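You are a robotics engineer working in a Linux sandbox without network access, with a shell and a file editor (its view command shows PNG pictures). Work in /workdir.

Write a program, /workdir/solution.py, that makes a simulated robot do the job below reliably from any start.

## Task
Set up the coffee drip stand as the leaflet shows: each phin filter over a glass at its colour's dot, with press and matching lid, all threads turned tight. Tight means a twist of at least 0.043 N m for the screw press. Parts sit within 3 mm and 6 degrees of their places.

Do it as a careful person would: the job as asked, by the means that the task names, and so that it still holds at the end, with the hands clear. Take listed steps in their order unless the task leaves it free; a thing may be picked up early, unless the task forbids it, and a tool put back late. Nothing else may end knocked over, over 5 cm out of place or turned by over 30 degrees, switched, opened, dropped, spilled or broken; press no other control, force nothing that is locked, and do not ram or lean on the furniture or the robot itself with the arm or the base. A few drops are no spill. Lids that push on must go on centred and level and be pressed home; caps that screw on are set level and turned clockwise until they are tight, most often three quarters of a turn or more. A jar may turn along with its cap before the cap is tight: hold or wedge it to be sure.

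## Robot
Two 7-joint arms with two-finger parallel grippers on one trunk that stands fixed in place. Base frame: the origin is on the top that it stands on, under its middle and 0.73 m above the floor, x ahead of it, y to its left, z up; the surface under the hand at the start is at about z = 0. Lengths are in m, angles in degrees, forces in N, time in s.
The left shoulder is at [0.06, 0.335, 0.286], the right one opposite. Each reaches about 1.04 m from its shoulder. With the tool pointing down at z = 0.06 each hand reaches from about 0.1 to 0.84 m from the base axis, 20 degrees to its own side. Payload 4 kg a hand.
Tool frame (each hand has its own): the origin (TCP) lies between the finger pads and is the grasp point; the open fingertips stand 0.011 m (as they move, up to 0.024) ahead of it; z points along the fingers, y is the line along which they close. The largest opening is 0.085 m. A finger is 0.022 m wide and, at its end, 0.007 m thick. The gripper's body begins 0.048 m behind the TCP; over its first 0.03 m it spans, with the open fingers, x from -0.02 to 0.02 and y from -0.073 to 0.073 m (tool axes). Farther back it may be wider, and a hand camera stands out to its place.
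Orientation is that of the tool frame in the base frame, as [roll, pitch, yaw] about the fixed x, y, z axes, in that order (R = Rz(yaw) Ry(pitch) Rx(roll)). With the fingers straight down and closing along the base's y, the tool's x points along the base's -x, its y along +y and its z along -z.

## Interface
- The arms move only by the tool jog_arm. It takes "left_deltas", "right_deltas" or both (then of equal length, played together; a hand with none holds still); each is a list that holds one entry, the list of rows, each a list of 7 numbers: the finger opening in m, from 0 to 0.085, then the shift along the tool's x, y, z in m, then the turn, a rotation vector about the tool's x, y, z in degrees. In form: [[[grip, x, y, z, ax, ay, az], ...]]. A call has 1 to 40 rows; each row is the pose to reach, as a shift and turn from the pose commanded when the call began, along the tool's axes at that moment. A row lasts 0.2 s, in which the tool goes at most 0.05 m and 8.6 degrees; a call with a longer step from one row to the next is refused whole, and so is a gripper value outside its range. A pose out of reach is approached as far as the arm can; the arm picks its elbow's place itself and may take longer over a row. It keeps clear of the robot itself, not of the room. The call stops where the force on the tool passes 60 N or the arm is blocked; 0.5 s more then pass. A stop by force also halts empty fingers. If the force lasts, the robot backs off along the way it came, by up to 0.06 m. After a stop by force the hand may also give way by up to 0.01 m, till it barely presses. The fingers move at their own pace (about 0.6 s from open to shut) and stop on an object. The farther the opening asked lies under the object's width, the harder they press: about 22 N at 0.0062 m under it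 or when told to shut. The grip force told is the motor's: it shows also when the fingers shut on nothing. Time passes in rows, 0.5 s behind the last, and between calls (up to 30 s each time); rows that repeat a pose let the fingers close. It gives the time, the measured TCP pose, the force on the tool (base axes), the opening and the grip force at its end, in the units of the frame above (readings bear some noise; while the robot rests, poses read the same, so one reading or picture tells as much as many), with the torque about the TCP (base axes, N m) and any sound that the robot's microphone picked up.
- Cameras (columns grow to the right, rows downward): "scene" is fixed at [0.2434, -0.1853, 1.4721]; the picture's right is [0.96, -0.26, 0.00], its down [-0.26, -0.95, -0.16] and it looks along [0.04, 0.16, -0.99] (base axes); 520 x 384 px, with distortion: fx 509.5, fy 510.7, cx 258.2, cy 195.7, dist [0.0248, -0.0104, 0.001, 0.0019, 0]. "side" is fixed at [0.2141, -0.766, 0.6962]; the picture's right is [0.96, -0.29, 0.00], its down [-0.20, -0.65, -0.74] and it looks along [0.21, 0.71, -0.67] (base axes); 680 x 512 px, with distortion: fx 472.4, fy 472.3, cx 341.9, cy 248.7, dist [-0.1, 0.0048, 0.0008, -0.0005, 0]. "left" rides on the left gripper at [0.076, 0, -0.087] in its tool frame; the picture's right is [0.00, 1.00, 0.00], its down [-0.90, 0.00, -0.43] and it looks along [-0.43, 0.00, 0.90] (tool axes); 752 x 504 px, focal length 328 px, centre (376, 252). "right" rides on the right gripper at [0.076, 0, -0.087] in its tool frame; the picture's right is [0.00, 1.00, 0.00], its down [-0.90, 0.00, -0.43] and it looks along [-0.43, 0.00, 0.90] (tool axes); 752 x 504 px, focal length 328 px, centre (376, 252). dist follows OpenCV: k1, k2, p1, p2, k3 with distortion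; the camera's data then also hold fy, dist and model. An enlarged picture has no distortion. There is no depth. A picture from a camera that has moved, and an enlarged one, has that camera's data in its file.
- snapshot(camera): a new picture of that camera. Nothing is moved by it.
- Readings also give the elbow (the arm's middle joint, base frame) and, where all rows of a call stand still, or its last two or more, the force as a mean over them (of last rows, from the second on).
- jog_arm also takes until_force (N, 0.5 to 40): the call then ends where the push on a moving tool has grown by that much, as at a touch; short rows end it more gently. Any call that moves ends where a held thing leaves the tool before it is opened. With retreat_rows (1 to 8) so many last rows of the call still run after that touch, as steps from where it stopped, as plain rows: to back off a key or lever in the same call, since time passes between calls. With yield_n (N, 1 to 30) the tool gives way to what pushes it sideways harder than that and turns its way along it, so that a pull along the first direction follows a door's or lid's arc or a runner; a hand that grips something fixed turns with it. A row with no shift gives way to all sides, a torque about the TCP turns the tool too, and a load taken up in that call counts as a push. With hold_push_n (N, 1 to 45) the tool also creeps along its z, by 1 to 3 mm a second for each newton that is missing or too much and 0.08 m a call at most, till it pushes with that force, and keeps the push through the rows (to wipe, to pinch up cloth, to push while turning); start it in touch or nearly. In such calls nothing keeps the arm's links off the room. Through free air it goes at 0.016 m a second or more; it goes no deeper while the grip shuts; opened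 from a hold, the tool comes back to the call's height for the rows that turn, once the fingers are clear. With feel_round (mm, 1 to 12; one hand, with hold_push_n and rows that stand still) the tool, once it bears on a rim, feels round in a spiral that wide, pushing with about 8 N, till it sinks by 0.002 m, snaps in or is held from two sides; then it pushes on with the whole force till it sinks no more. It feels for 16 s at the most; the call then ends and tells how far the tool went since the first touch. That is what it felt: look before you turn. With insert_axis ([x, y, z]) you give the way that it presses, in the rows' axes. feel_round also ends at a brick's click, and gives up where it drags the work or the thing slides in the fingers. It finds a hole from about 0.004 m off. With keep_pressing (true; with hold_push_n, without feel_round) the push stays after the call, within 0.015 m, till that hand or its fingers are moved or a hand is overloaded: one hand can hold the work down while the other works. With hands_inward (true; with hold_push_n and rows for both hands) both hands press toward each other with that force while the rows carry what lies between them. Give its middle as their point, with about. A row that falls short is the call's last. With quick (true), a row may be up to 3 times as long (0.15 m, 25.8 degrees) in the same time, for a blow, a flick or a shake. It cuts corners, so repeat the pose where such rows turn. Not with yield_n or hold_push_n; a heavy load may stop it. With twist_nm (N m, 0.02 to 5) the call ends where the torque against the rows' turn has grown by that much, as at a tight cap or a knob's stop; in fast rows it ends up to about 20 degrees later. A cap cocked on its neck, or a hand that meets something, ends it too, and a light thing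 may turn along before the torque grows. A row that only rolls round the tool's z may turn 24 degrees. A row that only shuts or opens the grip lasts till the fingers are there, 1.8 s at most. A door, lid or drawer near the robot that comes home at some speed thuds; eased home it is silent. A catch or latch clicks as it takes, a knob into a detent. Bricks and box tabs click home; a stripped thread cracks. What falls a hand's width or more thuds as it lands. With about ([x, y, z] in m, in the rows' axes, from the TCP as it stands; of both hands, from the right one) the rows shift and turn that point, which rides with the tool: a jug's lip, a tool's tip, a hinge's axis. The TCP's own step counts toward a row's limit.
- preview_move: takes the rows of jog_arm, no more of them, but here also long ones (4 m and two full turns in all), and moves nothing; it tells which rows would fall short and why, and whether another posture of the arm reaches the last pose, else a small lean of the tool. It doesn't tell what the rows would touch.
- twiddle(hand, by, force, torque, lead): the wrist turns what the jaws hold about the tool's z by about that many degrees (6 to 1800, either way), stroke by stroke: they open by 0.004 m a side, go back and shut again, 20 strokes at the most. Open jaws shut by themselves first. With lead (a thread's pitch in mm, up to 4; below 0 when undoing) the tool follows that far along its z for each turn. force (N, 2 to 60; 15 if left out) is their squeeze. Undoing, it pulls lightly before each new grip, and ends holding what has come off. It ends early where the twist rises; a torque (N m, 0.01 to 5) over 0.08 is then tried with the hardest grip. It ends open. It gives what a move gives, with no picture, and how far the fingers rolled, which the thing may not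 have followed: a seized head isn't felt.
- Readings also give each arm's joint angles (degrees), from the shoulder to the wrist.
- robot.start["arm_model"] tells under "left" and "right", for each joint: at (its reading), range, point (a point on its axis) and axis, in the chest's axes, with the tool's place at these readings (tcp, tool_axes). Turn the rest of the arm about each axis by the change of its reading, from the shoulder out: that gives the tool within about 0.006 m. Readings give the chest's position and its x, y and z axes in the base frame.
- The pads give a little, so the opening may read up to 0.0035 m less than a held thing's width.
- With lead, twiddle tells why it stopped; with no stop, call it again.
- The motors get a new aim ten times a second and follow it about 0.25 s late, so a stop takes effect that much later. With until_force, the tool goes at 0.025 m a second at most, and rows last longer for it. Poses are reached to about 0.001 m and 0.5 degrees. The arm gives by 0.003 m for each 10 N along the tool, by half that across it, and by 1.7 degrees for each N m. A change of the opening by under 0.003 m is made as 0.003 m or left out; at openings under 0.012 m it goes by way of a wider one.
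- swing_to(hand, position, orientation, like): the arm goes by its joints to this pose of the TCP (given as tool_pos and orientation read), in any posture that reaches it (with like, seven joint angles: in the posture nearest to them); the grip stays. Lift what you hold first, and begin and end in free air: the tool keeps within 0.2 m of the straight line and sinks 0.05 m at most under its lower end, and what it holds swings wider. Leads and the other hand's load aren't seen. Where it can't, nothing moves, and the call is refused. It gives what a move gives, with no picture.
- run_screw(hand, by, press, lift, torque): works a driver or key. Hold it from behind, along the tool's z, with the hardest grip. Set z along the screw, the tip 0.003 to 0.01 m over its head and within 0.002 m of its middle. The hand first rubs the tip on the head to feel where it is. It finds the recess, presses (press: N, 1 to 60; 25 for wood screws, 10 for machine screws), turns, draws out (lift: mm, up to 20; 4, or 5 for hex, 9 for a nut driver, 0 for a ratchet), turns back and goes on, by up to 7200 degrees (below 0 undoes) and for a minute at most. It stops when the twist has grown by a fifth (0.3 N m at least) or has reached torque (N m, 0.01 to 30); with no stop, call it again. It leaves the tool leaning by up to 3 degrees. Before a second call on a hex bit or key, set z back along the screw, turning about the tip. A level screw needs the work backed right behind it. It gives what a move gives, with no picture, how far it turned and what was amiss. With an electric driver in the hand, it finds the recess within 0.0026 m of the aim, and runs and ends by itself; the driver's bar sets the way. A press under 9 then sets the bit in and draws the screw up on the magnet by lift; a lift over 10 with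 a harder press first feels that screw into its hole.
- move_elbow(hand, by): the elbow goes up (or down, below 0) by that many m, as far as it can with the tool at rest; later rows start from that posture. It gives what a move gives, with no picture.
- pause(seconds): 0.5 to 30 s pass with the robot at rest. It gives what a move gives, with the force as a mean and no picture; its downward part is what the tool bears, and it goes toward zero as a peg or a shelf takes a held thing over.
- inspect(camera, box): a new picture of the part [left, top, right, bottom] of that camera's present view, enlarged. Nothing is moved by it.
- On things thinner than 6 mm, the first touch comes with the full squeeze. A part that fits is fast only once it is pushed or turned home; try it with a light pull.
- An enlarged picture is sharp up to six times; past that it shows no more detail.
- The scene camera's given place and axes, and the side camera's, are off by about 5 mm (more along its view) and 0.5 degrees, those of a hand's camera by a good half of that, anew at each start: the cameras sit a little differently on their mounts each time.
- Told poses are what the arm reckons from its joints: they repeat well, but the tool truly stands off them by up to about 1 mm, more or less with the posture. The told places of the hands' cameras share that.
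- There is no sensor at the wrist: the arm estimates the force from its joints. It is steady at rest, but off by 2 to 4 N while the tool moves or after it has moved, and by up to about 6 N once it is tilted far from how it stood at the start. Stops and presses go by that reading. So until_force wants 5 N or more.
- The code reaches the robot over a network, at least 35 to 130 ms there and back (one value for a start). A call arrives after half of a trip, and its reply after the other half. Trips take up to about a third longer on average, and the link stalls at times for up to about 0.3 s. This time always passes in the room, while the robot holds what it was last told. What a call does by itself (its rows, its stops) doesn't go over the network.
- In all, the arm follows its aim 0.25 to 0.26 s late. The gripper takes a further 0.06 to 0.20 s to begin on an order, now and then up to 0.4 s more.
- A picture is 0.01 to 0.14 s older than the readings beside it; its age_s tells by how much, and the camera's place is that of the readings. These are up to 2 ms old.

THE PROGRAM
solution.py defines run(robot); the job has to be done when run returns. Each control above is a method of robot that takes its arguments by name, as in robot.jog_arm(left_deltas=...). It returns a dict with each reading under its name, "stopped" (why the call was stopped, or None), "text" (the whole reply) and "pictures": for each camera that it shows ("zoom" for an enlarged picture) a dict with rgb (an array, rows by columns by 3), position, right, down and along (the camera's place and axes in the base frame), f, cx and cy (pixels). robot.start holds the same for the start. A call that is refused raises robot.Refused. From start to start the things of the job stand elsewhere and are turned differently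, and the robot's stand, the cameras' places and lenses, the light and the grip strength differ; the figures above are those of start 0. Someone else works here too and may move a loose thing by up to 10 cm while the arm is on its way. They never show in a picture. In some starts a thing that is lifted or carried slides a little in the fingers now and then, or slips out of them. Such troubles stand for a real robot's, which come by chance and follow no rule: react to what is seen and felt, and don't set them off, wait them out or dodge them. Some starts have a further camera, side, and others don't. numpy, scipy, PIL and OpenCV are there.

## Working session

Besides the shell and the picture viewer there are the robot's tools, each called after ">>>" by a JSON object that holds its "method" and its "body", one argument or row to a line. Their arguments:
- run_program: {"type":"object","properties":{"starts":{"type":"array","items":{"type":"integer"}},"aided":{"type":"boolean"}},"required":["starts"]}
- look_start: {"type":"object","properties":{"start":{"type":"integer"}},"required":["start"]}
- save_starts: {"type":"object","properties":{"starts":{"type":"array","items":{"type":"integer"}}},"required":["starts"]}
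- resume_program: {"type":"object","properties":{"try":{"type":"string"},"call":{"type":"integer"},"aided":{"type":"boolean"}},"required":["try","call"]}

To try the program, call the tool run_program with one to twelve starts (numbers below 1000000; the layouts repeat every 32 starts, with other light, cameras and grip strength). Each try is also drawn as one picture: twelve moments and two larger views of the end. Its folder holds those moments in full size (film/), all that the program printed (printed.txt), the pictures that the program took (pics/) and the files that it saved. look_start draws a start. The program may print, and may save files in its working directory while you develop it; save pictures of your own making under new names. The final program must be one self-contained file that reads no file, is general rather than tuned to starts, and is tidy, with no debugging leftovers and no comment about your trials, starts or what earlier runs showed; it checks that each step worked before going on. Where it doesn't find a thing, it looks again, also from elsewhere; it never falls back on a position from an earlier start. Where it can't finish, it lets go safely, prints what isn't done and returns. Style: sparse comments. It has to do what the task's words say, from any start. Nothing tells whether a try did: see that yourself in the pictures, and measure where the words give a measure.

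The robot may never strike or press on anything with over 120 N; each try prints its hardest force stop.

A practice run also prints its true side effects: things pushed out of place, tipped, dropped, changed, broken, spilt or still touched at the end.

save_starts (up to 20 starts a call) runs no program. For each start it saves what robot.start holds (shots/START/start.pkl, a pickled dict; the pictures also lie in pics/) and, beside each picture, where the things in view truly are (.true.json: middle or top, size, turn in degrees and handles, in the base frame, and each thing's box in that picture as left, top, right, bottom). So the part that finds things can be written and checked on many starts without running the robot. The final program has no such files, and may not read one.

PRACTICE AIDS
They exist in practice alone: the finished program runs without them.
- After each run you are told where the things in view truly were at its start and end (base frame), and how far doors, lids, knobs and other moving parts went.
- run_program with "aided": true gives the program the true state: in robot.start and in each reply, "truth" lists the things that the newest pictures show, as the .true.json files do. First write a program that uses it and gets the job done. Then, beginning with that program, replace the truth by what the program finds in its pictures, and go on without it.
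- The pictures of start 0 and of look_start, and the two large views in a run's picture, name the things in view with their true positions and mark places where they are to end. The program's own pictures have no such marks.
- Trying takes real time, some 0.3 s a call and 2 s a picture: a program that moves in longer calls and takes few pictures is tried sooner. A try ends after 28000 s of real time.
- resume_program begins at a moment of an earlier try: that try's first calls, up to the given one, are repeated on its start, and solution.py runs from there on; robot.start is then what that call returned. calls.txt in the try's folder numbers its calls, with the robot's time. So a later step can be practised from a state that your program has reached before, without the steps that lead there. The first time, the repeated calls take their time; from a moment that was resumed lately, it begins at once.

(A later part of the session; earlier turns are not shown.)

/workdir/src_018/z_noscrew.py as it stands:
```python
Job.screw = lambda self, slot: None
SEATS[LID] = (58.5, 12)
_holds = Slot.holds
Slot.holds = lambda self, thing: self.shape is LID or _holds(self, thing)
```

```bash
cd /workdir; cat src/d_*.py
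```

```text
FIXTURES = [Thing(Shape('robot', [Lathe([(0, 0), (55, 0), (55, top), (0, top)], [1], [])], (55, top)), Pose((x, y, 0)))
            for x, y, top in ((*MAST, 900), (0.06, 0.335, 350), (0.06, -0.335, 350))]
TRAY_TOP, TRAY_RIM, CLEAR = 6 * MM, 20 * MM, 15 * MM
# How high over its support's foot each part comes to rest, and how deep it goes in on the way, in mm.
SEATS = {GLASS: (13.3, 5), SHELF: (98, 20), PHIN: (2, 8), PRESS: (29, 33), LID: (56.5, 12)}
# The press's height at its stop; a stroke's turn, the press's descent in it and the push (N) that goes with it.
SCREWED_HOME, STROKE, SINK, PUSH = 24 * MM, 280 * DEG, 0.62 * MM, 8
SEEN = 0.52


class Slot:
    """A place for a part: on the thing in another slot, x along it."""

    def __init__(self, shape, colour=None, base=None, x=0.0):
        self.shape, self.colour, self.base, self.x = shape, colour, base, x
        self.thing, self.tight = None, False

    def __str__(self):
        return f'{self.shape.name} at the {self.colour} dot' if self.colour else self.shape.name

    @property
    def done(self):
        return self.thing and (self.tight or self.shape is not PRESS)

    def takes(self, thing):
        return thing.shape is self.shape and thing.colour in (None, self.colour)

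    @property
    def pose(self):
        return self.base.thing.pose @ Pose((self.x, 0, SEATS[self.shape][0] * MM))

    def holds(self, thing):
        """Whether the thing has gone into its place; a press may be screwed down."""
        off = self.pose.inv() @ thing.pose
        x, y, z = off.p / MM
        level = off.tilt < (4 if self.shape.round else 1.8) * DEG and (self.shape.round or abs(off.R[1, 0]) < 0.03)
        return level and np.hypot(x, y) < 3 and (-9 if self.shape is PRESS else -4.5) < z < 3


def grasps(thing):
    """The width to grip, and the poses that the hand may take in the thing's frame."""
    shape, poses = thing.shape, []
    if thing.toppled:
        waist = UP * shape.waist_height
        depth = min(thing.pose.to_world(waist)[2] - thing.span[0] - 7 * MM, 12 * MM)
        for lean, flip in product((0, 15, 30, 45), (0, np.pi)):
            R = pointing_down(0, thing.pose.tilt - lean * DEG) @ spin(flip)
            poses.append(Pose(waist - R[:, 2] * (fingertip(shape.waist) - depth), R))
        return shape.waist, poses
    depth = min((shape.height - shape.tips) / 2, 0.015)
    for lean in np.array((0, 8, 15, 22, 30)) * DEG:
        R, tips = pointing_down(0, lean), shape.tips + (0.011 * np.sin(lean) if shape in (LID, SHELF) else 0)
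        poses.append(Pose(UP * (tips + depth) - R[:, 2] * (fingertip(shape.width) - depth), R))
    return shape.width, poses


class Job:
    def __init__(self, robot):
        self.hands = self.left, self.right = Hand(robot, 'left'), Hand(robot, 'right')
        self.things, self.root, self.slots, self.spots = [], Slot(STAND), [], []
        self.origin = self.lost = None
        self.failures, self.chance = 0, np.random.default_rng(0)

    @property
    def stand(self):
        return self.root.thing

    def others(self, *things):
        return [t for t in self.things if t not in things]

    def loose(self):
        return self.others(self.stand, *(slot.thing for slot in self.slots))

    def use(self, hand):
        (self.left if hand is self.right else self.right).park()
        return hand

    def hand_for(self, place):
        return self.use(max(self.hands, key=lambda hand: min(hand.margin(Pose(place, FLIP)), 0.04) - 0.01 * hand.parked))

    def level(self, hand):
        """The height at which the hand and its load clear everything."""
        hang = max(hand.pose.p[2] - hand.load.span[0], 0.02) if hand.load else 0.03
        return max([STAND.height] + [t.span[1] for t in self.others(hand.load)]) + 0.04 + hang

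    def travel(self, hand, goal):
        """Up, across and down, with a long load kept away from the robot."""
        level, out = self.level(hand), 0.16 + (hand.load.shape.radius if hand.load else 0)
        high = [end.raised(max(level - end.p[2], 0)) for end in (hand.pose, goal)]
        wide = [Pose((max(end.p[0], out), *end.p[1:]), end.R) for end in high]
        way = [hand.pose, high[0], *wide, high[1], goal]
        hand.move(*(b for a, b in zip(way, way[1:-1]) if np.linalg.norm(b.p - a.p) > 3 * MM), goal)

    # Looking

    def overview(self, x, y):
        """Takes two pictures of the place, crosswise from above, and gives each with the hand that took it."""
        hand = self.use(self.left if y > 0 else self.right)
        hand.grip = 0.085
        for yaw, ahead in ((np.pi, 0.04), (np.pi / 2, 0.0)):
            place = np.clip(x, 0.24, 0.46) + ahead, np.clip(y, -0.45, 0.47), 0.31
            poses = [Pose(place, pointing_down(way * yaw)) for way in (1, -1)]
            self.travel(hand, min(poses, key=lambda pose: abs(hand.roll(pose))))
            yield hand, hand.look()

    def find_stand(self):
        for x, y in ((0.29, 0.1), (0.3, -0.01), (0.3, 0.22), (0.42, 0.1), (0.33, -0.15)):
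            found = [thing for _, view in self.overview(x, y) for thing in detect([view], STAND)]
            log('stand', [(t.quality, t.pose.p) for t in found])  #D
            if found:
                return max(found, key=lambda thing: thing.quality).pose.levelled(0)
        raise Trouble('the stand was not found')

    def calibrate(self, hand):
        """Finds how the camera sits on the hand, from pictures of the stand."""
        x, y, _ = self.stand.pose.p
        views = []
        self.use(hand)
        for shift, z, roll in ((0.07, 0.28, 90), (-0.07, 0.28, 90), (0, 0.18, 90), (0, 0.18, -90), (0, 0.3, -90)):
            pose = hand.upright((max(x, 0.27) + shift, min(y, 0.14), z), roll * DEG)
            self.travel(hand, pose)
            views.append(hand.look())
        for count in range(1, len(views) + 1):
            fit(views[:count], self.stand, freedom(3, 0, 0, 2), 12 * MM, mount=hand.mount)
        fit(views, self.stand, freedom(3, 0, 0, 2), 2 * MM, mount=hand.mount)
        worst = min(fit([view], Thing(STAND, self.stand.pose), freedom(0.5, 0.5, 0, 0.2), 2 * MM) for view in views)
        log('calibrate', hand.name, worst, hand.mount.p / MM, rotvec(hand.mount.R) / DEG, self.stand.pose.p / MM)  #D
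        if worst < SEEN:
            raise Trouble('the pictures of the stand do not agree')
        return views

    def read_dots(self, views):
        dots = {}
        for x in (-PITCH, 0, PITCH):
            points = self.stand.pose.to_world(ring(4 * MM, BASE_TOP, x, DOT_Y)[:, :3])
            names = [view.colour(points) for view in views]
            dots[max(HUES, key=names.count)] = x
        if len(dots) < 3:
            raise Trouble('the colours of the dots are unclear')
        return dots

    def prepare(self):
        """Finds the things, checks the cameras on the stand and lists the leaflet's steps."""
        for hand in self.hands:
            hand.mount = Pose()
        self.root.thing = Thing(STAND, self.find_stand())
        self.things = [self.stand]
        views = self.calibrate(self.left)
        self.survey(0.35, 0.35)
        dots = self.read_dots(views + self.calibrate(self.right))
        self.survey(0.33, -0.28)
        self.spots = [np.r_[thing.pose.p[:2], TRAY_TOP] for thing in self.loose() if thing.shape.round]
        shelf = Slot(SHELF, None, self.root)
        phins = [Slot(PHIN, colour, shelf, x) for colour, x in dots.items()]
        self.slots = [Slot(GLASS, colour, self.root, x) for colour, x in dots.items()] + [shelf] + phins
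        self.slots += [Slot(shape, phin.colour, phin) for shape in (PRESS, LID) for phin in phins]

    def add(self, thing):
        """Notes a thing; a thing that is one of a kind is then no longer where it was."""
        if thing.shape not in (GLASS, PRESS):
            self.things = self.others(*(t for t in self.loose() if (t.shape, t.colour) == (thing.shape, thing.colour)))
        self.things.append(thing)

    def missing(self, shape):
        return sum(thing.shape is shape for thing in self.things) < (1 if shape is SHELF else 3)

    def survey(self, x, y):
        """Finds the things that stand round a place anew."""
        views = [view for _, view in self.overview(x, y)]
        shown = [t for t in self.loose() if all(view.shows(t.middle[None])[0] for view in views)]
        self.things = self.others(*shown)
        for shape in (SHELF, PHIN, LID, GLASS, PRESS):
            for thing in detect(views, shape, self.things) if self.missing(shape) else ():
                self.add(thing)
        log('survey', x, y, [f'{t} {t.quality:.2f} {(t.pose.p / MM).astype(int)} {t.pose.tilt / DEG:.0f}' for t in self.loose()])  #D

    def search(self, shape, near):
        """Looks all over the table for missing things, however they lie, and tests each find in an enlarged picture."""
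        grid = sorted(product((0.24, 0.42), (-0.4, -0.2, -0.01, 0.2, 0.4)), key=lambda place: np.hypot(*(place - near)))
        for x, y in (near, *grid):
            for hand, view in self.overview(x, y):
                for thing in detect([view], shape, self.things, fallen=True)[:5]:
                    log('found', thing, f'{thing.quality:.2f}', thing.middle / MM, int(thing.pose.tilt / DEG))  #D
                    if self.refit(hand.look(thing), thing, freedom(4, 4, 6, 0 if shape.round else 3), 4 * MM):
                        self.add(thing)
                    if not self.missing(shape):
                        return

    def find(self, slot):
        """A loose thing for the slot. What was lost from view is looked for first."""
        lost, self.lost = self.lost, None
        near = (lost or self.stand).middle[:2]
        if lost is self.stand:
            shift = self.find_stand() @ self.stand.pose.inv()
            for thing in self.others(*self.loose()):
                thing.pose = shift @ thing.pose
        elif lost:
            self.things = self.others(lost)
            self.survey(*near)
        if self.missing(slot.shape):
            self.search(slot.shape, near)
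        fitting = [thing for thing in self.loose() if slot.takes(thing)]
        if not fitting:
            raise Trouble(f'no {slot} was found')
        return max(fitting, key=lambda thing: thing.quality - thing.pose.tilt)

    def refit(self, view, thing, free, reach, guesses=()):
        """Corrects a thing's pose from a picture, if that shows it. Other guesses are tried unless it fits well."""
        best = Thing(thing.shape, thing.pose)
        for pose in (thing.pose, *guesses):
            trial = Thing(thing.shape, pose)
            trial.quality = fit([view], trial, free, reach, self.others(thing))
            best = max(best, trial, key=lambda t: t.quality)
            if best.quality > 0.7:
                break
        dump(view, thing, self.others(thing), free, reach, best)  #D
        if best.quality > SEEN:
            thing.pose, thing.quality = best.pose, best.quality
        return best.quality > SEEN

    def refit_support(self, view, slot, across):
        return self.refit(view, slot.base.thing, freedom(across, 0, 0, 0 if slot.shape.round else 0.1), 2 * across * MM)

    def refit_load(self, view, hand):
        """Finds how the load sits in the fingers, where it may have slid."""
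        load = hand.load
        free = freedom((3, 0.7), 3, (0.7, 4), 0 if load.shape.round else 0.7)
        slid = [load.pose.raised(slide * MM) for slide in (-6, 6, -12, 12, -18, -24, -30)]
        if not self.refit(view, load, free, 6 * MM, slid):
            raise Trouble(f'the {load} has shifted in the fingers')
        hand.take(load)

    # Planning

    def room(self, pose, opening, thing):
        """How far the hand stays from all but the thing, at a pose and on the way down to it."""
        fingers, wrist = pose.to_world(np.vstack([block.skin() for block in gripper(opening).solids])), pose.to_world(WRIST)
        if fingers[:, 2].min() < min(TRAY_TOP, thing.span[0]) - MM or wrist[:, 2].min() < TRAY_RIM:
            return -1
        points = np.vstack([part + UP * height for part in (fingers, wrist) for height in np.arange(0, 0.15, 0.025)])
        room = CLEAR
        for other in self.others(thing) + FIXTURES:
            near = np.linalg.norm(points - other.middle, axis=1) < np.hypot(other.shape.radius, other.shape.height / 2) + CLEAR
            room = other.gap(points[near]).min(initial=room)
        return room

    def best_turn(self, hand, pose, grasp, thing, opening):
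        """The cost of the best way to turn a grasp about a thing at a pose, and the turn."""
        def strain(turned):
            tool = pose @ turned @ grasp
            return (hand.roll(tool) / 2) ** 2 + 3 * np.arccos(min(-tool.axis[2], 1)) + 6 * abs(tool.R[2, 1])

        best = np.inf, None
        for turned in sorted((Pose(R=spin(a * DEG)) for a in range(0, 360, 15 if thing.shape.round else 180)), key=strain):
            tool = pose @ turned @ grasp
            if strain(turned) < best[0] and hand.reaches(tool) and hand.reaches(tool.raised(0.08)):
                room = self.room(tool, opening, thing)
                cost = strain(turned) + 4 * (1 - room / CLEAR) ** 2
                if room > 2 * MM and cost < best[0]:
                    best = cost, turned
        return best

    def fetch(self, thing, goals):
        """Picks the thing up for the best of the goals, each a cost, a place and a pose on it that may be turned.

        Returns the hand, the place and the pose on it, or None if no grasp serves. After failures the choice varies.
        """
        if thing.shape.round:
            x, y, _ = thing.pose.axis
            thing.pose = Pose(thing.pose.p, spin(np.arctan2(y, x)) @ turn([0, thing.pose.tilt, 0]))
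        (width, poses), options = grasps(thing), []
        for hand, grasp in product(self.hands, poses):
            take, first = self.best_turn(hand, thing.pose, grasp, thing, width + 0.024)
            take += 5 * (hand.side * thing.pose.p[1] < -0.05) + max(self.failures - 1, 0) * self.chance.random()
            for cost, place, pose in goals if first else ():
                put, last = self.best_turn(hand, place, pose @ grasp, thing, width + 0.012)
                if last:
                    options.append((take + put + cost, hand, grasp, first, place, last @ pose))
        log('plan', thing, thing.middle / MM, int(thing.pose.tilt / DEG), sorted(f'{o[0]:.1f} {o[1].name} {Pose(R=o[2].R @ FLIP).tilt / DEG:.0f} {o[5].tilt / DEG:.0f}' for o in options)[:2])  #D
        if not options:
            return None
        _, hand, grasp, first, place, pose = min(options, key=lambda option: option[0])
        thing.pose = thing.pose @ first
        self.pick(self.use(hand), thing, grasp, width)
        return hand, place, pose

    # Acting

    def pick(self, hand, thing, grasp, width):
        hand.grip = min(width + 0.024, 0.085)
        above = thing.span[1] - (thing.pose @ grasp).p[2] + fingertip(width) + CLEAR
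        self.travel(hand, (thing.pose @ grasp).raised(above + 0.03))
        free = freedom(3, 2, min(1 + thing.pose.tilt / DEG / 3, 5)) if thing.shape.round else freedom(4, 3, (3, 2), 2)
        if not self.refit(hand.look(thing), thing, free, 6 * MM):
            raise Trouble(f'the {thing} is no longer there', thing)
        goal = thing.pose @ grasp
        hand.settle(goal.raised(above))
        if hand.feel(goal, 5 * MM) and hand.pose.p[2] > goal.p[2] + 3 * MM:
            raise Trouble(f'something is in the way of the grasp on the {thing}', thing)
        if not self.refit(hand.look(thing), thing, free / 2, 4 * MM):
            raise Trouble(f'the {thing} is not between the fingers', thing)
        hand.set_grip(0)
        log('  shut', hand.opening, (hand.pose.p - goal.p) / MM, hand.joints / DEG)  #D
        if abs(hand.opening + MM - width) > 4 * MM:
            raise Trouble(f'the grasp on the {thing} missed', thing)
        hand.take(thing)
        self.origin = thing.pose

    def release(self, hand):
        thing, hand.load = hand.load, None
        hand.set_grip(hand.opening + 0.013)
        hand.rise(max(thing.span[1], thing.span[0] + thing.shape.height) + 0.054)

    def set_down(self, hand, pose):
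        goal = pose @ hand.held.inv()
        self.travel(hand, goal.raised(0.04))
        hand.feel(goal.raised(-0.02), 1.5 * MM, 6)
        log('  set down', (hand.pose.p - goal.p) / MM, hand.joints / DEG)  #D
        self.release(hand)

    def rearrange(self, thing):
        """Takes a thing to a free spot. A toppled one is stood up, or tilted so far that it settles on its foot."""
        shape = thing.shape
        tilts = {0, 15 * DEG, 30 * DEG, (45 if shape is LID else 30) * DEG, shape.lying} if thing.toppled else {0}
        free = [spot for spot in self.spots if all(t.gap(spot) > shape.radius + CLEAR for t in self.others(thing))]
        free.sort(key=lambda spot: np.linalg.norm(spot - thing.middle))
        goals = [(8 * tilt, Pose(spot), shape.resting(np.zeros(3), tilt)) for spot, tilt in product(free[:4], tilts)]
        held = shape.round and self.fetch(thing, goals)
        if not held:
            raise Trouble(f'no grasp reaches the {thing}', thing)
        hand, place, pose = held
        self.set_down(hand, place @ pose)
        self.lost = thing

    def place(self, hand, slot, turned):
        thing, entry = hand.load, SEATS[slot.shape][1] * MM

        def seated():
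            return slot.pose @ turned @ hand.held.inv()

        # The load hides its place, so the first look is from beside it, or with the shelf held across the stand.
        if thing.shape.round:
            (x, y, _), R = seated().to_world((-0.04, 0, 0)), seated().R
        else:
            (x, y, _), R = seated().p, spin(-np.copysign(np.pi / 2, hand.roll(seated()))) @ seated().R
        self.travel(hand, Pose((max(x, 0.02 + 2 * thing.shape.radius), y, self.level(hand)), R))
        view = hand.look()
        self.refit_load(view, hand)
        if not self.refit_support(view, slot, 3):
            raise Trouble(f'the {slot.base.thing} is not where it was', self.stand if slot.base is self.root else None)
        self.travel(hand, Pose((*seated().p[:2], hand.pose.p[2]), seated().R))
        for nudge in ((0, 0), (0, 0), (1.5, 0), (-1.5, 0), (0, 1.5), (0, -1.5)):
            hover = seated().raised(entry + CLEAR)
            if hand.feel(hover, 5 * MM, 10):
                hand.move(hand.pose.raised(CLEAR))
            view = hand.look(thing, slot.base.thing) if thing.shape.round else hand.look()
            self.refit_load(view, hand)
            self.refit_support(view, slot, 1.5)
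            goal = Pose(np.r_[nudge, 0] * MM) @ seated()
            hand.settle(goal.raised(entry + 4 * MM))
            touched = hand.feel(goal.raised(-8 * MM), 1.5 * MM, 6)
            log('  down', touched, (hand.pose.p - goal.p) / MM, hand.force, hand.joints / DEG)  #D
            if touched and hand.pose.p[2] < goal.p[2] + 3 * MM:
                return self.release(hand)
            hand.rise(goal.p[2] + entry + CLEAR)
        raise Trouble(f'the {thing} does not go into its place')

    def check(self, hand, slot, thing):
        """Looks whether the thing sits in the slot, and if so notes it there."""
        view = hand.look(thing)
        self.refit_support(view, slot, 1)
        seen = self.refit(view, thing, freedom(2, 1.5, 2, 0 if thing.shape.round else 1), 4 * MM)
        log('  sits', (slot.pose.inv() @ thing.pose).p / MM, thing.pose.tilt / DEG)  #D
        if not seen:
            raise Trouble(f'the {thing} is not in its place', thing)
        if not slot.holds(thing):
            raise Trouble(f'the {thing} does not sit right')
        if slot.shape is SHELF:
            thing.pose = Pose(thing.pose.p, self.stand.pose.R)
        thing.pose, slot.thing = thing.pose.levelled(slot.pose.p[2]), thing

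    def fill(self, slot):
        for _ in range(3):
            thing = self.find(slot)
            held = not thing.toppled and self.fetch(thing, [(0, slot.pose, Pose())])
            if held:
                hand, _, turned = held
                self.place(hand, slot, turned)
                return self.check(hand, slot, thing)
            self.rearrange(thing)
        raise Trouble(f'no grasp takes the {thing} to its place')

    def review(self, slots):
        """Looks again at parts that others were put next to."""
        for slot in slots:
            place = slot.pose.p + UP * (slot.shape.height + 0.06)
            hand = self.hand_for(place)
            hand.grip = 0.085
            self.travel(hand, hand.upright(place))
            thing, slot.thing = slot.thing, None
            self.check(hand, slot, thing)

    def stroke(self, hand, start, depth):
        """Turns the knob clockwise, pushing down by depth so that the phin holds against the twist. Returns the push."""
        off, turns = hand.pose.inv() @ start, np.arange(13) / 12
        poses = [off, off] + [off @ Pose((0, 0, depth + t * SINK), spin(t * STROKE)) for t in turns]
        rows = [np.r_[0, pose.p, 0, 0, max(k - 2, 0) / 12 * STROKE / DEG] for k, pose in enumerate(poses)]
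        rows[0][0] = hand.grip
        stopped = hand.play(rows)
        push, width = hand.force[2], hand.opening
        stopped = stopped or hand.play([(0, 0, 0, -depth, 0, 0, 0)] + [(hand.grip, 0, 0, -depth, 0, 0, -t * STROKE / DEG) for t in turns])
        log('  stroke', round(depth / MM, 1), push, width, hand.force, hand.joints / DEG, (start.inv() @ hand.pose).p / MM, rotvec((start.inv() @ hand.pose).R) / DEG)  #D
        if stopped or abs(width + MM - PRESS.width) > 4 * MM:
            raise Trouble(f'the turning failed: {stopped or "the knob is not between the fingers"}')
        return push - hand.force[2]

    def screw(self, slot):
        """Runs the press down to its stop, then turns on so that the phin is dragged round with it."""
        press, phin = slot.thing, slot.base.thing
        knob, depth = PRESS.tips + fingertip(PRESS.width), 4.5 * MM
        hand = self.hand_for(press.pose.p + knob * UP)
        hand.grip = PRESS.width + 0.009
        for _ in range(5):
            self.travel(hand, hand.upright(press.pose.p + (knob + 0.03) * UP, STROKE / 2))
            view = hand.look(press, phin)
            if not self.refit_support(view, slot, 1.5):
                raise Trouble(f'the {phin} is not where it was')
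            press.pose = phin.pose @ Pose((0, 0, phin.pose.to_local(press.pose.p)[2]))
            if not self.refit(view, press, freedom(0.3, 2, 1), 4 * MM):
                raise Trouble('the press is not to be seen in its phin')
            left = phin.pose.to_local(press.pose.p)[2] - SCREWED_HOME
            log('screw', hand.name, left / MM)  #D
            home, pushes = left < 0.9 * MM, []
            for k in range(3 if home else int(np.ceil(left / SINK))):
                press.pose = phin.pose @ Pose((0, 0, SCREWED_HOME + max(left - k * SINK, 0)))
                start = hand.upright(press.pose.p + knob * UP, STROKE / 2)
                if k % 4 == 0:
                    hand.settle(start)
                pushes.append(self.stroke(hand, start, depth))
                depth = np.clip(depth + (PUSH - pushes[-1]) * 0.2 * MM, 3 * MM, 6.5 * MM)
            if home and max(pushes[1:]) > 0.7 * PUSH:
                slot.tight = True
                return hand.move(hand.pose.raised(0.04))
        raise Trouble(f'the press in the {phin} does not get tight')

    def recover(self, trouble):
        """Puts back what a hand still holds and gets the fingers clear."""
        self.lost = trouble.lost or self.lost
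        for hand in self.hands:
            try:
                if hand.load:
                    self.set_down(hand, self.origin)
            except Trouble as further:
                print(f'While putting back: {further}.')
                self.lost, hand.load = further.lost or hand.load, None
            if not hand.parked:
                hand.set_grip(hand.opening + 0.012)
                hand.rise(0.25)

    def assemble(self, shape):
        slots = [slot for slot in self.slots if slot.shape is shape]
        for slot in slots:
            log('=====', slot)  #D
            if not slot.thing:
                self.fill(slot)
                self.failures = 0
            if not slot.done:
                self.screw(slot)
        if shape is not PRESS:
            self.review(slots[:-1])

    def persist(self, step, *arguments):
        """Tries a step until it works; false if it keeps failing."""
        self.failures = 0
        for _ in range(15):
            try:
                step(*arguments)
                return True
            except Trouble as trouble:
                print(f'Trouble: {trouble}.')
                self.failures += 1
                self.recover(trouble)
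            if self.failures > 5:
                break
        return False


def run(robot):
    job = Job(robot)
    HANDS[:] = job.hands  #D
    try:
        for hand in job.hands:
            hand.park()
        if job.persist(job.prepare):
            for shape in (GLASS, SHELF, PHIN, PRESS, LID):
                if not job.persist(job.assemble, shape):
                    break
        for hand in job.hands:
            hand.park()
    except Trouble as trouble:
        print(f'Stopped: {trouble}.')
    undone = [str(slot) for slot in job.slots if not slot.done] if job.slots else ['everything']
    print(f'Not done: {", ".join(undone)}.' if undone else 'The drip stand is set up.')
```

```bash
cd /workdir; cat src/x_log.py src/z_drop.py src/z_noscrew.py dev/lib.py dev/t23.py dev/show.py
```

```text
np.set_printoptions(precision=2, suppress=True, linewidth=200)
COUNT, HANDS, LOG = [0], [], open('log.txt', 'w')
def log(*a):
    print(f"{max([h.reply['t'] for h in HANDS] + [0]):.0f}", *a, file=LOG, flush=True)
_print = print
def print(*a, **k):
    _print(*a, **k)
    if not k: log('!!', *a)
import pickle
DUMP = open('fits.pkl', 'wb')
def flat(t): return (t.shape.name, t.colour, t.pose.p, t.pose.R)
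def dump(view, thing, others, free, reach, best):
    log('  refit', COUNT[0], thing, f'{best.quality:.2f}', (best.pose.p - thing.pose.p) / MM, rotvec(best.pose.R @ thing.pose.R.T) / DEG)
    pickle.dump(dict(n=COUNT[0], cam=(view.pose.p, view.pose.R), tool=(view.fingers.pose.p, view.fingers.pose.R), opening=2 * view.fingers.shape.solids[-1].low[1],
                     thing=flat(thing), best=flat(best), q=best.quality, others=[flat(t) for t in others], free=free, reach=reach), DUMP)
    DUMP.flush()


import random
_jog = Hand.jog
DROP = {'armed': False, 'done': set()}
def jog(self, poses, **options):
    if DROP['armed'] and self.load and not options:
        DROP['armed'] = False
        k = random.randint(4, len(poses) + 1)
        steps = [self.pose.inv() @ pose for pose in (poses + [poses[-1]] * 4)[:k + 3]]
        log('DROP', self.load, k, len(poses))
        self.play([np.r_[self.gripped + 0.008 if i >= k else 0, s.p, rotvec(s.R) / DEG] for i, s in enumerate(steps)])
        self.set_grip(0)
    return _jog(self, poses, **options)
Hand.jog = jog
_place = Job.place
def place(self, hand, slot, turned):
    if slot not in DROP['done']:
        DROP['done'].add(slot)
        DROP['armed'] = random.random() < ODDS.get(slot.shape, 0)
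    return _place(self, hand, slot, turned)
Job.place = place
ODDS = {SHELF: 0.3, PRESS: 0.7, LID: 0.7, PHIN: 0.25}
def _screw(self, slot): slot.tight = True
Job.screw = _screw
SEATS[LID] = (58.5, 12)
_holds = Slot.holds
Slot.holds = lambda self, thing: _holds(self, thing) or self.shape is LID and np.linalg.norm(self.pose.to_local(thing.pose.p)[:2]) < 4 * MM
import sys,json,pickle,time
exec(open('/workdir/src/a_geometry.py').read()+open('/workdir/src/b_vision.py').read())
def mkview(pic,mount=None,width=0.085):
    u,_,vt=np.linalg.svd(np.array([pic['right'],pic['down'],pic['along']]).T)
    tool=Pose(pic['position'],u@vt)@CAMERA.inv()
    return View(pic,mount or Pose(),Thing(gripper(width),tool))
def draw(v,things,im=None,sc=1,others=(),col=(0,255,0),label=None):
    if im is None: im=cv2.resize(np.clip(v.rgb[:,:,::-1],0,255).astype(np.uint8),None,fx=sc,fy=sc,interpolation=cv2.INTER_CUBIC)
    for k,t in enumerate(things):
        P,_=t.edges(v.pose.p,[o for o in [v.fingers,*others] if o is not t])
        for u in (v.project(P)+0.5)*sc-0.5:
            if np.abs(u).max()<1e4: cv2.circle(im,tuple(np.round(u*16).astype(int)),12,col,-1,cv2.LINE_AA,4)
        if label: cv2.putText(im,label[k],tuple(np.clip(v.project(t.middle)*sc,-1e4,1e4).astype(int)),0,0.5,(255,0,255),1)
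    return im
def montage(path,ims,cols):
    H=max(i.shape[0] for i in ims);W=max(i.shape[1] for i in ims)
    M=np.zeros(((len(ims)+cols-1)//cols*H,cols*W,3),np.uint8)
    for k,im in enumerate(ims): M[k//cols*H:k//cols*H+im.shape[0],k%cols*W:k%cols*W+im.shape[1]]=im
    cv2.imwrite(path,M)
import glob
KIND={'drip stand':STAND,'filter shelf':SHELF,'drip glass':GLASS,'screw press':PRESS}
for c in HUES: KIND[c+' phin']=PHIN;KIND[c+' phin lid']=LID
def load(p):
    p=p.rsplit('.',1)[0]
    j=json.load(open(p+'.json')); j['rgb']=cv2.imread(p+'.png')[:,:,::-1]; return j
def truths(i):
    T={}
    for f in glob.glob(f'/workdir/shots/{i}/pics/*.true.json'):
        for t in json.load(open(f))['things']:
            if t['name'] in KIND: T[(t['name'],tuple(t['centre']))]=t
    return [Thing(KIND[t['name']],Pose([*t['centre'][:2],t['centre'][2]-KIND[t['name']].height/2],spin(t['yaw']*DEG)),t['name'].split()[0] if KIND[t['name']].paint else None) for t in T.values()]
np.set_printoptions(precision=2, suppress=True, linewidth=200)
SH={s.name:s for s in (STAND,SHELF,GLASS,PHIN,PRESS,LID)}
def unflat(f): return Thing(SH[f[0]],Pose(f[2],f[3]),f[1])
def pics(run): return sorted((f for f in glob.glob(f'/workdir/runs/{run}/pics/*.png') if '/000_' not in f),key=lambda f:int(f.split('/')[-1].split('_')[0]))
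def fits(run):
    out=[];f=open(f'/workdir/runs/{run}/fits.pkl','rb');P=pics(run)
    while True:
        try: d=pickle.load(f)
        except EOFError: break
        d['file']=P[d['n']-1]; out.append(d)
    return out
def fview(d):
    v=View(load(d['file']),Pose(),Thing(gripper(d['opening']),Pose(*d['tool']))); v.pose=Pose(*d['cam']); return v
import re
def mounts(run):
    M={}
    for l in open(f'/workdir/runs/{run}/log.txt'):
        m=re.match(r'\d+ calibrate (\w+) \S+ \[(.*?)\] \[(.*?)\]',l)
        if m: M[m[1]]=Pose(np.array(m[2].split(),float)*MM,turn(np.array(m[3].split(),float)*DEG))
    return M
def runview(run,n,width=0.085,side=None):
    p=pics(run)[n-1]; side=side or ('left' if 'left' in p else 'right')
    return mkview(load(p),mounts(run)[side],width)
def crop(v,P,r=60,sc=3,im=None):
    u=v.project(np.array(P)).astype(int); im=np.clip(v.rgb[:,:,::-1],0,255).astype(np.uint8) if im is None else im
    im=cv2.copyMakeBorder(im,r,r,r,r,0); u=np.clip(u,0,v.size-1)
    return cv2.resize(im[u[1]:u[1]+2*r,u[0]:u[0]+2*r],None,fx=sc,fy=sc,interpolation=cv2.INTER_CUBIC)
from lib import *
CASES=[('020_start44',(75,81),(.305,-.077,.016)),('020_start36',(65,71),(.26,-.007,.023)),('019_start38',(65,66),(.216,.018,.016)),('019_start36',(63,),(.373,-.102,.019)),('019_start47',(55,),(.186,.187,.016)),('019_start48',(54,55),(.261,-.103,.016)),('019_start44',(56,57),(.409,-.316,.022))]
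def others_at(run,n):
    f=[g for g in glob.glob(f'/workdir/runs/{run}/drop*.pkl') if abs(int(re.findall(r'drop(\d+)',g)[0])-n)<=1]
    if f: return [unflat(o) for o in pickle.load(open(f[0],'rb'))['others']]
    return [unflat(o) for o in [d for d in fits(run) if d['n']>n][0]['others']]
def parts(thing,points):
    return np.clip((thing.pose.to_local(points)[:,2]/thing.shape.height*3).astype(int),0,2)
def match3(view,thing,shifts):
    points,tangents=thing.edges(view.pose.p)
    normals = view.normals(points + shifts.mean(axis=0), tangents)[1]
    bins = np.round(np.arctan2(normals[:, 1], normals[:, 0]) / np.pi * BINS).astype(int) % BINS
    uv = np.clip(np.round(view.project(points + shifts[:, None])), 0, view.size - 1).astype(int)
    e=view.edge_maps[bins, uv[..., 1], uv[..., 0]]
    k=parts(thing,points)
    m=np.array([e[:,k==i].mean(axis=1) for i in range(3) if (k==i).sum()>3])
    return m
if __name__=='__main__':
  for run,ns,P in CASES[int(sys.argv[1])::2]:
    for n in ns:
        v=runview(run,n); O=others_at(run,n); t0=time.time()
        step=2/v.scale(v.on_level(v.centre[None],0)[0]); N=30
        cells=(np.arange(N)-(N-1)/2)*step; shifts=np.stack(np.meshgrid(cells,cells,0,indexing='ij'),axis=-1).reshape(-1,3)
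        xs,ys=np.arange(0.1,0.6,step*N),np.arange(-0.55,0.6,step*N)
        H=np.arange(0,360,12); S=np.zeros((len(H),3,len(xs),N,len(ys),N),np.float32); PL=np.zeros((len(xs),N,len(ys),N,3))
        for i,j in np.ndindex(len(xs),len(ys)):
            place=np.array([xs[i],ys[j],0.003]); PL[i,:,j]=(place+shifts).reshape(N,N,3)
            seen=v.shows(place+shifts)
            for o in O:
                if o.shape is not GLASS: seen&=~o.hides(place+shifts+UP*0.012,v.pose.p)
            if not seen.any(): continue
            for a,h in enumerate(H):
                m=match3(v,Thing(PRESS,PRESS.resting(place,PRESS.lying,h*DEG)),shifts)
                S[a,:len(m),i,:,j]=(m*seen).reshape(-1,N,N)
        S=S.reshape(len(H),3,len(xs)*N,-1); PL=PL.reshape(len(xs)*N,-1,3)
        pickle.dump((S,PL),open(f'/tmp/S_{run}_{n}.pkl','wb'))
        out=[]
        for name,sc in (('mean',S.mean(1)),('geo',np.cbrt(np.clip(S,0,1).prod(1))),('min',S.min(1)),('stemknob',np.sqrt(np.clip(S[:,1:],0,1).prod(1)))):
            b=sc.max(0); pk=np.argwhere((b==ndimage.maximum_filter(b,9))&(b>0.02)); pk=pk[np.argsort(-b[tuple(pk.T)])]
            d=np.linalg.norm(PL[tuple(pk.T)][:,:2]-P[:2],axis=1); r=np.flatnonzero(d<0.012)
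            out.append(f'{name} rank {r[0] if len(r) else None} {b[tuple(pk[r[0]])] if len(r) else 0:.2f}/{b[tuple(pk[0])]:.2f}')
        print(run,n,'%.0fs'%(time.time()-t0),' | '.join(out),flush=True)
from lib import *
# show.py run n... : overlays of the fits made in those pictures (green: result, red: start)
F=fits(sys.argv[1]); ims=[]
for n in map(int,sys.argv[2:]):
    ds=[d for d in F if d['n']==n]
    if not ds: ims.append(cv2.imread(pics(sys.argv[1])[n-1])); continue
    v=fview(ds[0]); im=None
    for d in ds: im=draw(v,[unflat(d['best'])],im,others=[unflat(o) for o in d['others']],label=[f"{n} {d['q']:.2f}"])
    ims.append(im)
montage('/workdir/v/a.png',ims,2)
```

```bash
cd /workdir; cat dev/t21.py dev/t24.py; ls runs; ls runs/019_start36 | head -30; nproc; grep -h "DROP\|found\|!!" runs/019_start*/log.txt | head -80
```

```text
from lib import *
ims=[]
for a in sys.argv[1:]:
    r,n=a.split(':'); r=r if '_' in r else '019_start'+r
    P=pics(r); d=pickle.load(open(f'/workdir/runs/{r}/drop{n}.pkl','rb'))
    wd=0.085
    if d['lost'][0] and ('left' in P[d['n']-1])==(d['lost'][0] in('lid','phin')): wd=0.012
    views=[mkview(load(p),Pose(*d['mount']),wd) for p in P[d['n']-2:d['n']]]
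    others=[unflat(o) for o in d['others']]; shape=SH[d['lost'][0]]
    t=time.time(); F=detect(views,shape,others,True)
    print(a,shape.name,'%.0fs'%(time.time()-t),[f'{t.colour} {t.quality:.2f} {(t.middle/MM).round()} tilt {t.pose.tilt/DEG:.0f} low {t.span[0]/MM:.0f}' for t in F],flush=True)
    ims.append(draw(views[0],F,others=others,label=[f'{t.quality:.2f}' for t in F]))
montage('/workdir/v/a.png',ims,2)
from lib import *
import collections
R=collections.defaultdict(list)
for run in sorted(glob.glob('/workdir/runs/01[89]_*')):
    run=run.split('/')[-1]; L=int(run.split('start')[1])%32
    if run=='018_start44': continue
    T=truths(L); P=pics(run)
    first=[k for k,p in enumerate(P[:14]) if 'left' in p][-2:]
    for k in first:
        v=runview(run,k+1)
        for t in T:
            if t.shape.paint:
                pts=t.pose.to_world(ring(*np.array(t.shape.paint)*MM)[:,:3]); pts=pts[v.shows(pts)]
                if len(pts)<20: continue
                h,s,_=cv2.cvtColor(v.sample(v.project(pts)[None])/255,cv2.COLOR_RGB2HSV)[0].T
                R[(t.colour,t.shape.name)].append((np.median((h-HUES[t.colour]+180)%360-180),np.median(s)))
        pts=ring(0.02,0,0.35,0.22)[:,:3]; 
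        h,s,_=cv2.cvtColor(v.sample(v.project(pts)[None])/255,cv2.COLOR_RGB2HSV)[0].T
        R[('wood',)].append((np.median(h),np.median(s)))
for k,v in R.items():
    v=np.array(v); print(k,len(v),'hue',np.percentile(v[:,0],[0,5,50,95,100]),'sat',np.percentile(v[:,1],[0,5,50,95,100]))
003_start0
004_start0
005_start0
006_start0
007_start0
007_start3
008_start0
009_start0
010_start0
011_start0
012_start0
013_start0
014_start0
015_start1
015_start10
015_start11
015_start12
015_start2
015_start3
015_start4
015_start5
015_start6
015_start7
015_start8
015_start9
016_start0
016_start1
016_start10
017_start0
017_start1
017_start10
017_start18
018_start34
018_start35
018_start36
018_start37
018_start38
018_start39
018_start40
018_start41
018_start43
018_start44
018_start45
018_start46
019_start34
019_start36
019_start38
019_start44
019_start47
019_start48
020_start36
020_start38
020_start44
020_start47
020_start48
calls.txt
drop56.pkl
drop60.pkl
drop64.pkl
drop68.pkl
film
film.png
fits.pkl
log.txt
pics
printed.txt
solution.py
2
178 DROP shelf 16 19
184 !! Trouble with the shelf: the shelf slipped out of the fingers.
313 DROP press 2 13
315 !! Trouble with the press at the gold dot: the press slipped out of the fingers.
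331 DROP press 11 14
335 !! Trouble with the press at the red dot: the press slipped out of the fingers.
364 DROP press 9 14
370 !! Trouble with the press at the blue dot: the press slipped out of the fingers.
391 DROP gold lid 8 17
395 !! Trouble with the lid at the gold dot: the gold lid slipped out of the fingers.
407 !! Not done: lid at the red dot, lid at the blue dot.
100 !! Trouble with the glass at the gold dot: something is in the way of the grasp on the glass.
338 DROP press 10 16
343 !! Trouble with the press at the gold dot: the press slipped out of the fingers.
370 DROP press 2 15
373 !! Trouble with the press at the red dot: the press slipped out of the fingers.
389 DROP press 10 15
394 !! Trouble with the press at the blue dot: the press slipped out of the fingers.
418 DROP gold lid 10 12
422 !! Trouble with the lid at the gold dot: the gold lid slipped out of the fingers.
433 !! Not done: lid at the red dot, lid at the blue dot.
213 !! Trouble with the phin at the gold dot: something is in the way of the grasp on the gold phin.
264 !! Trouble with the phin at the red dot: the red phin slipped out of the fingers.
311 DROP press 2 14
314 !! Trouble with the press at the gold dot: the press slipped out of the fingers.
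302 DROP press 14 15
307 !! Trouble with the press at the gold dot: the press slipped out of the fingers.
334 DROP press 3 14
337 !! Trouble with the press at the red dot: the press slipped out of the fingers.
352 DROP press 3 13
356 !! Trouble with the press at the blue dot: the press slipped out of the fingers.
374 DROP gold lid 11 14
379 !! Trouble with the lid at the gold dot: the gold lid slipped out of the fingers.
389 !! Not done: lid at the red dot, lid at the blue dot.
312 DROP press 8 15
316 !! Trouble with the press at the gold dot: the press slipped out of the fingers.
333 DROP press 3 15
336 !! Trouble with the press at the red dot: the press slipped out of the fingers.
352 DROP press 9 12
356 !! Trouble with the press at the blue dot: the press slipped out of the fingers.
376 DROP gold lid 2 14
379 !! Trouble with the lid at the gold dot: the gold lid slipped out of the fingers.
390 !! Not done: lid at the red dot, lid at the blue dot.
```

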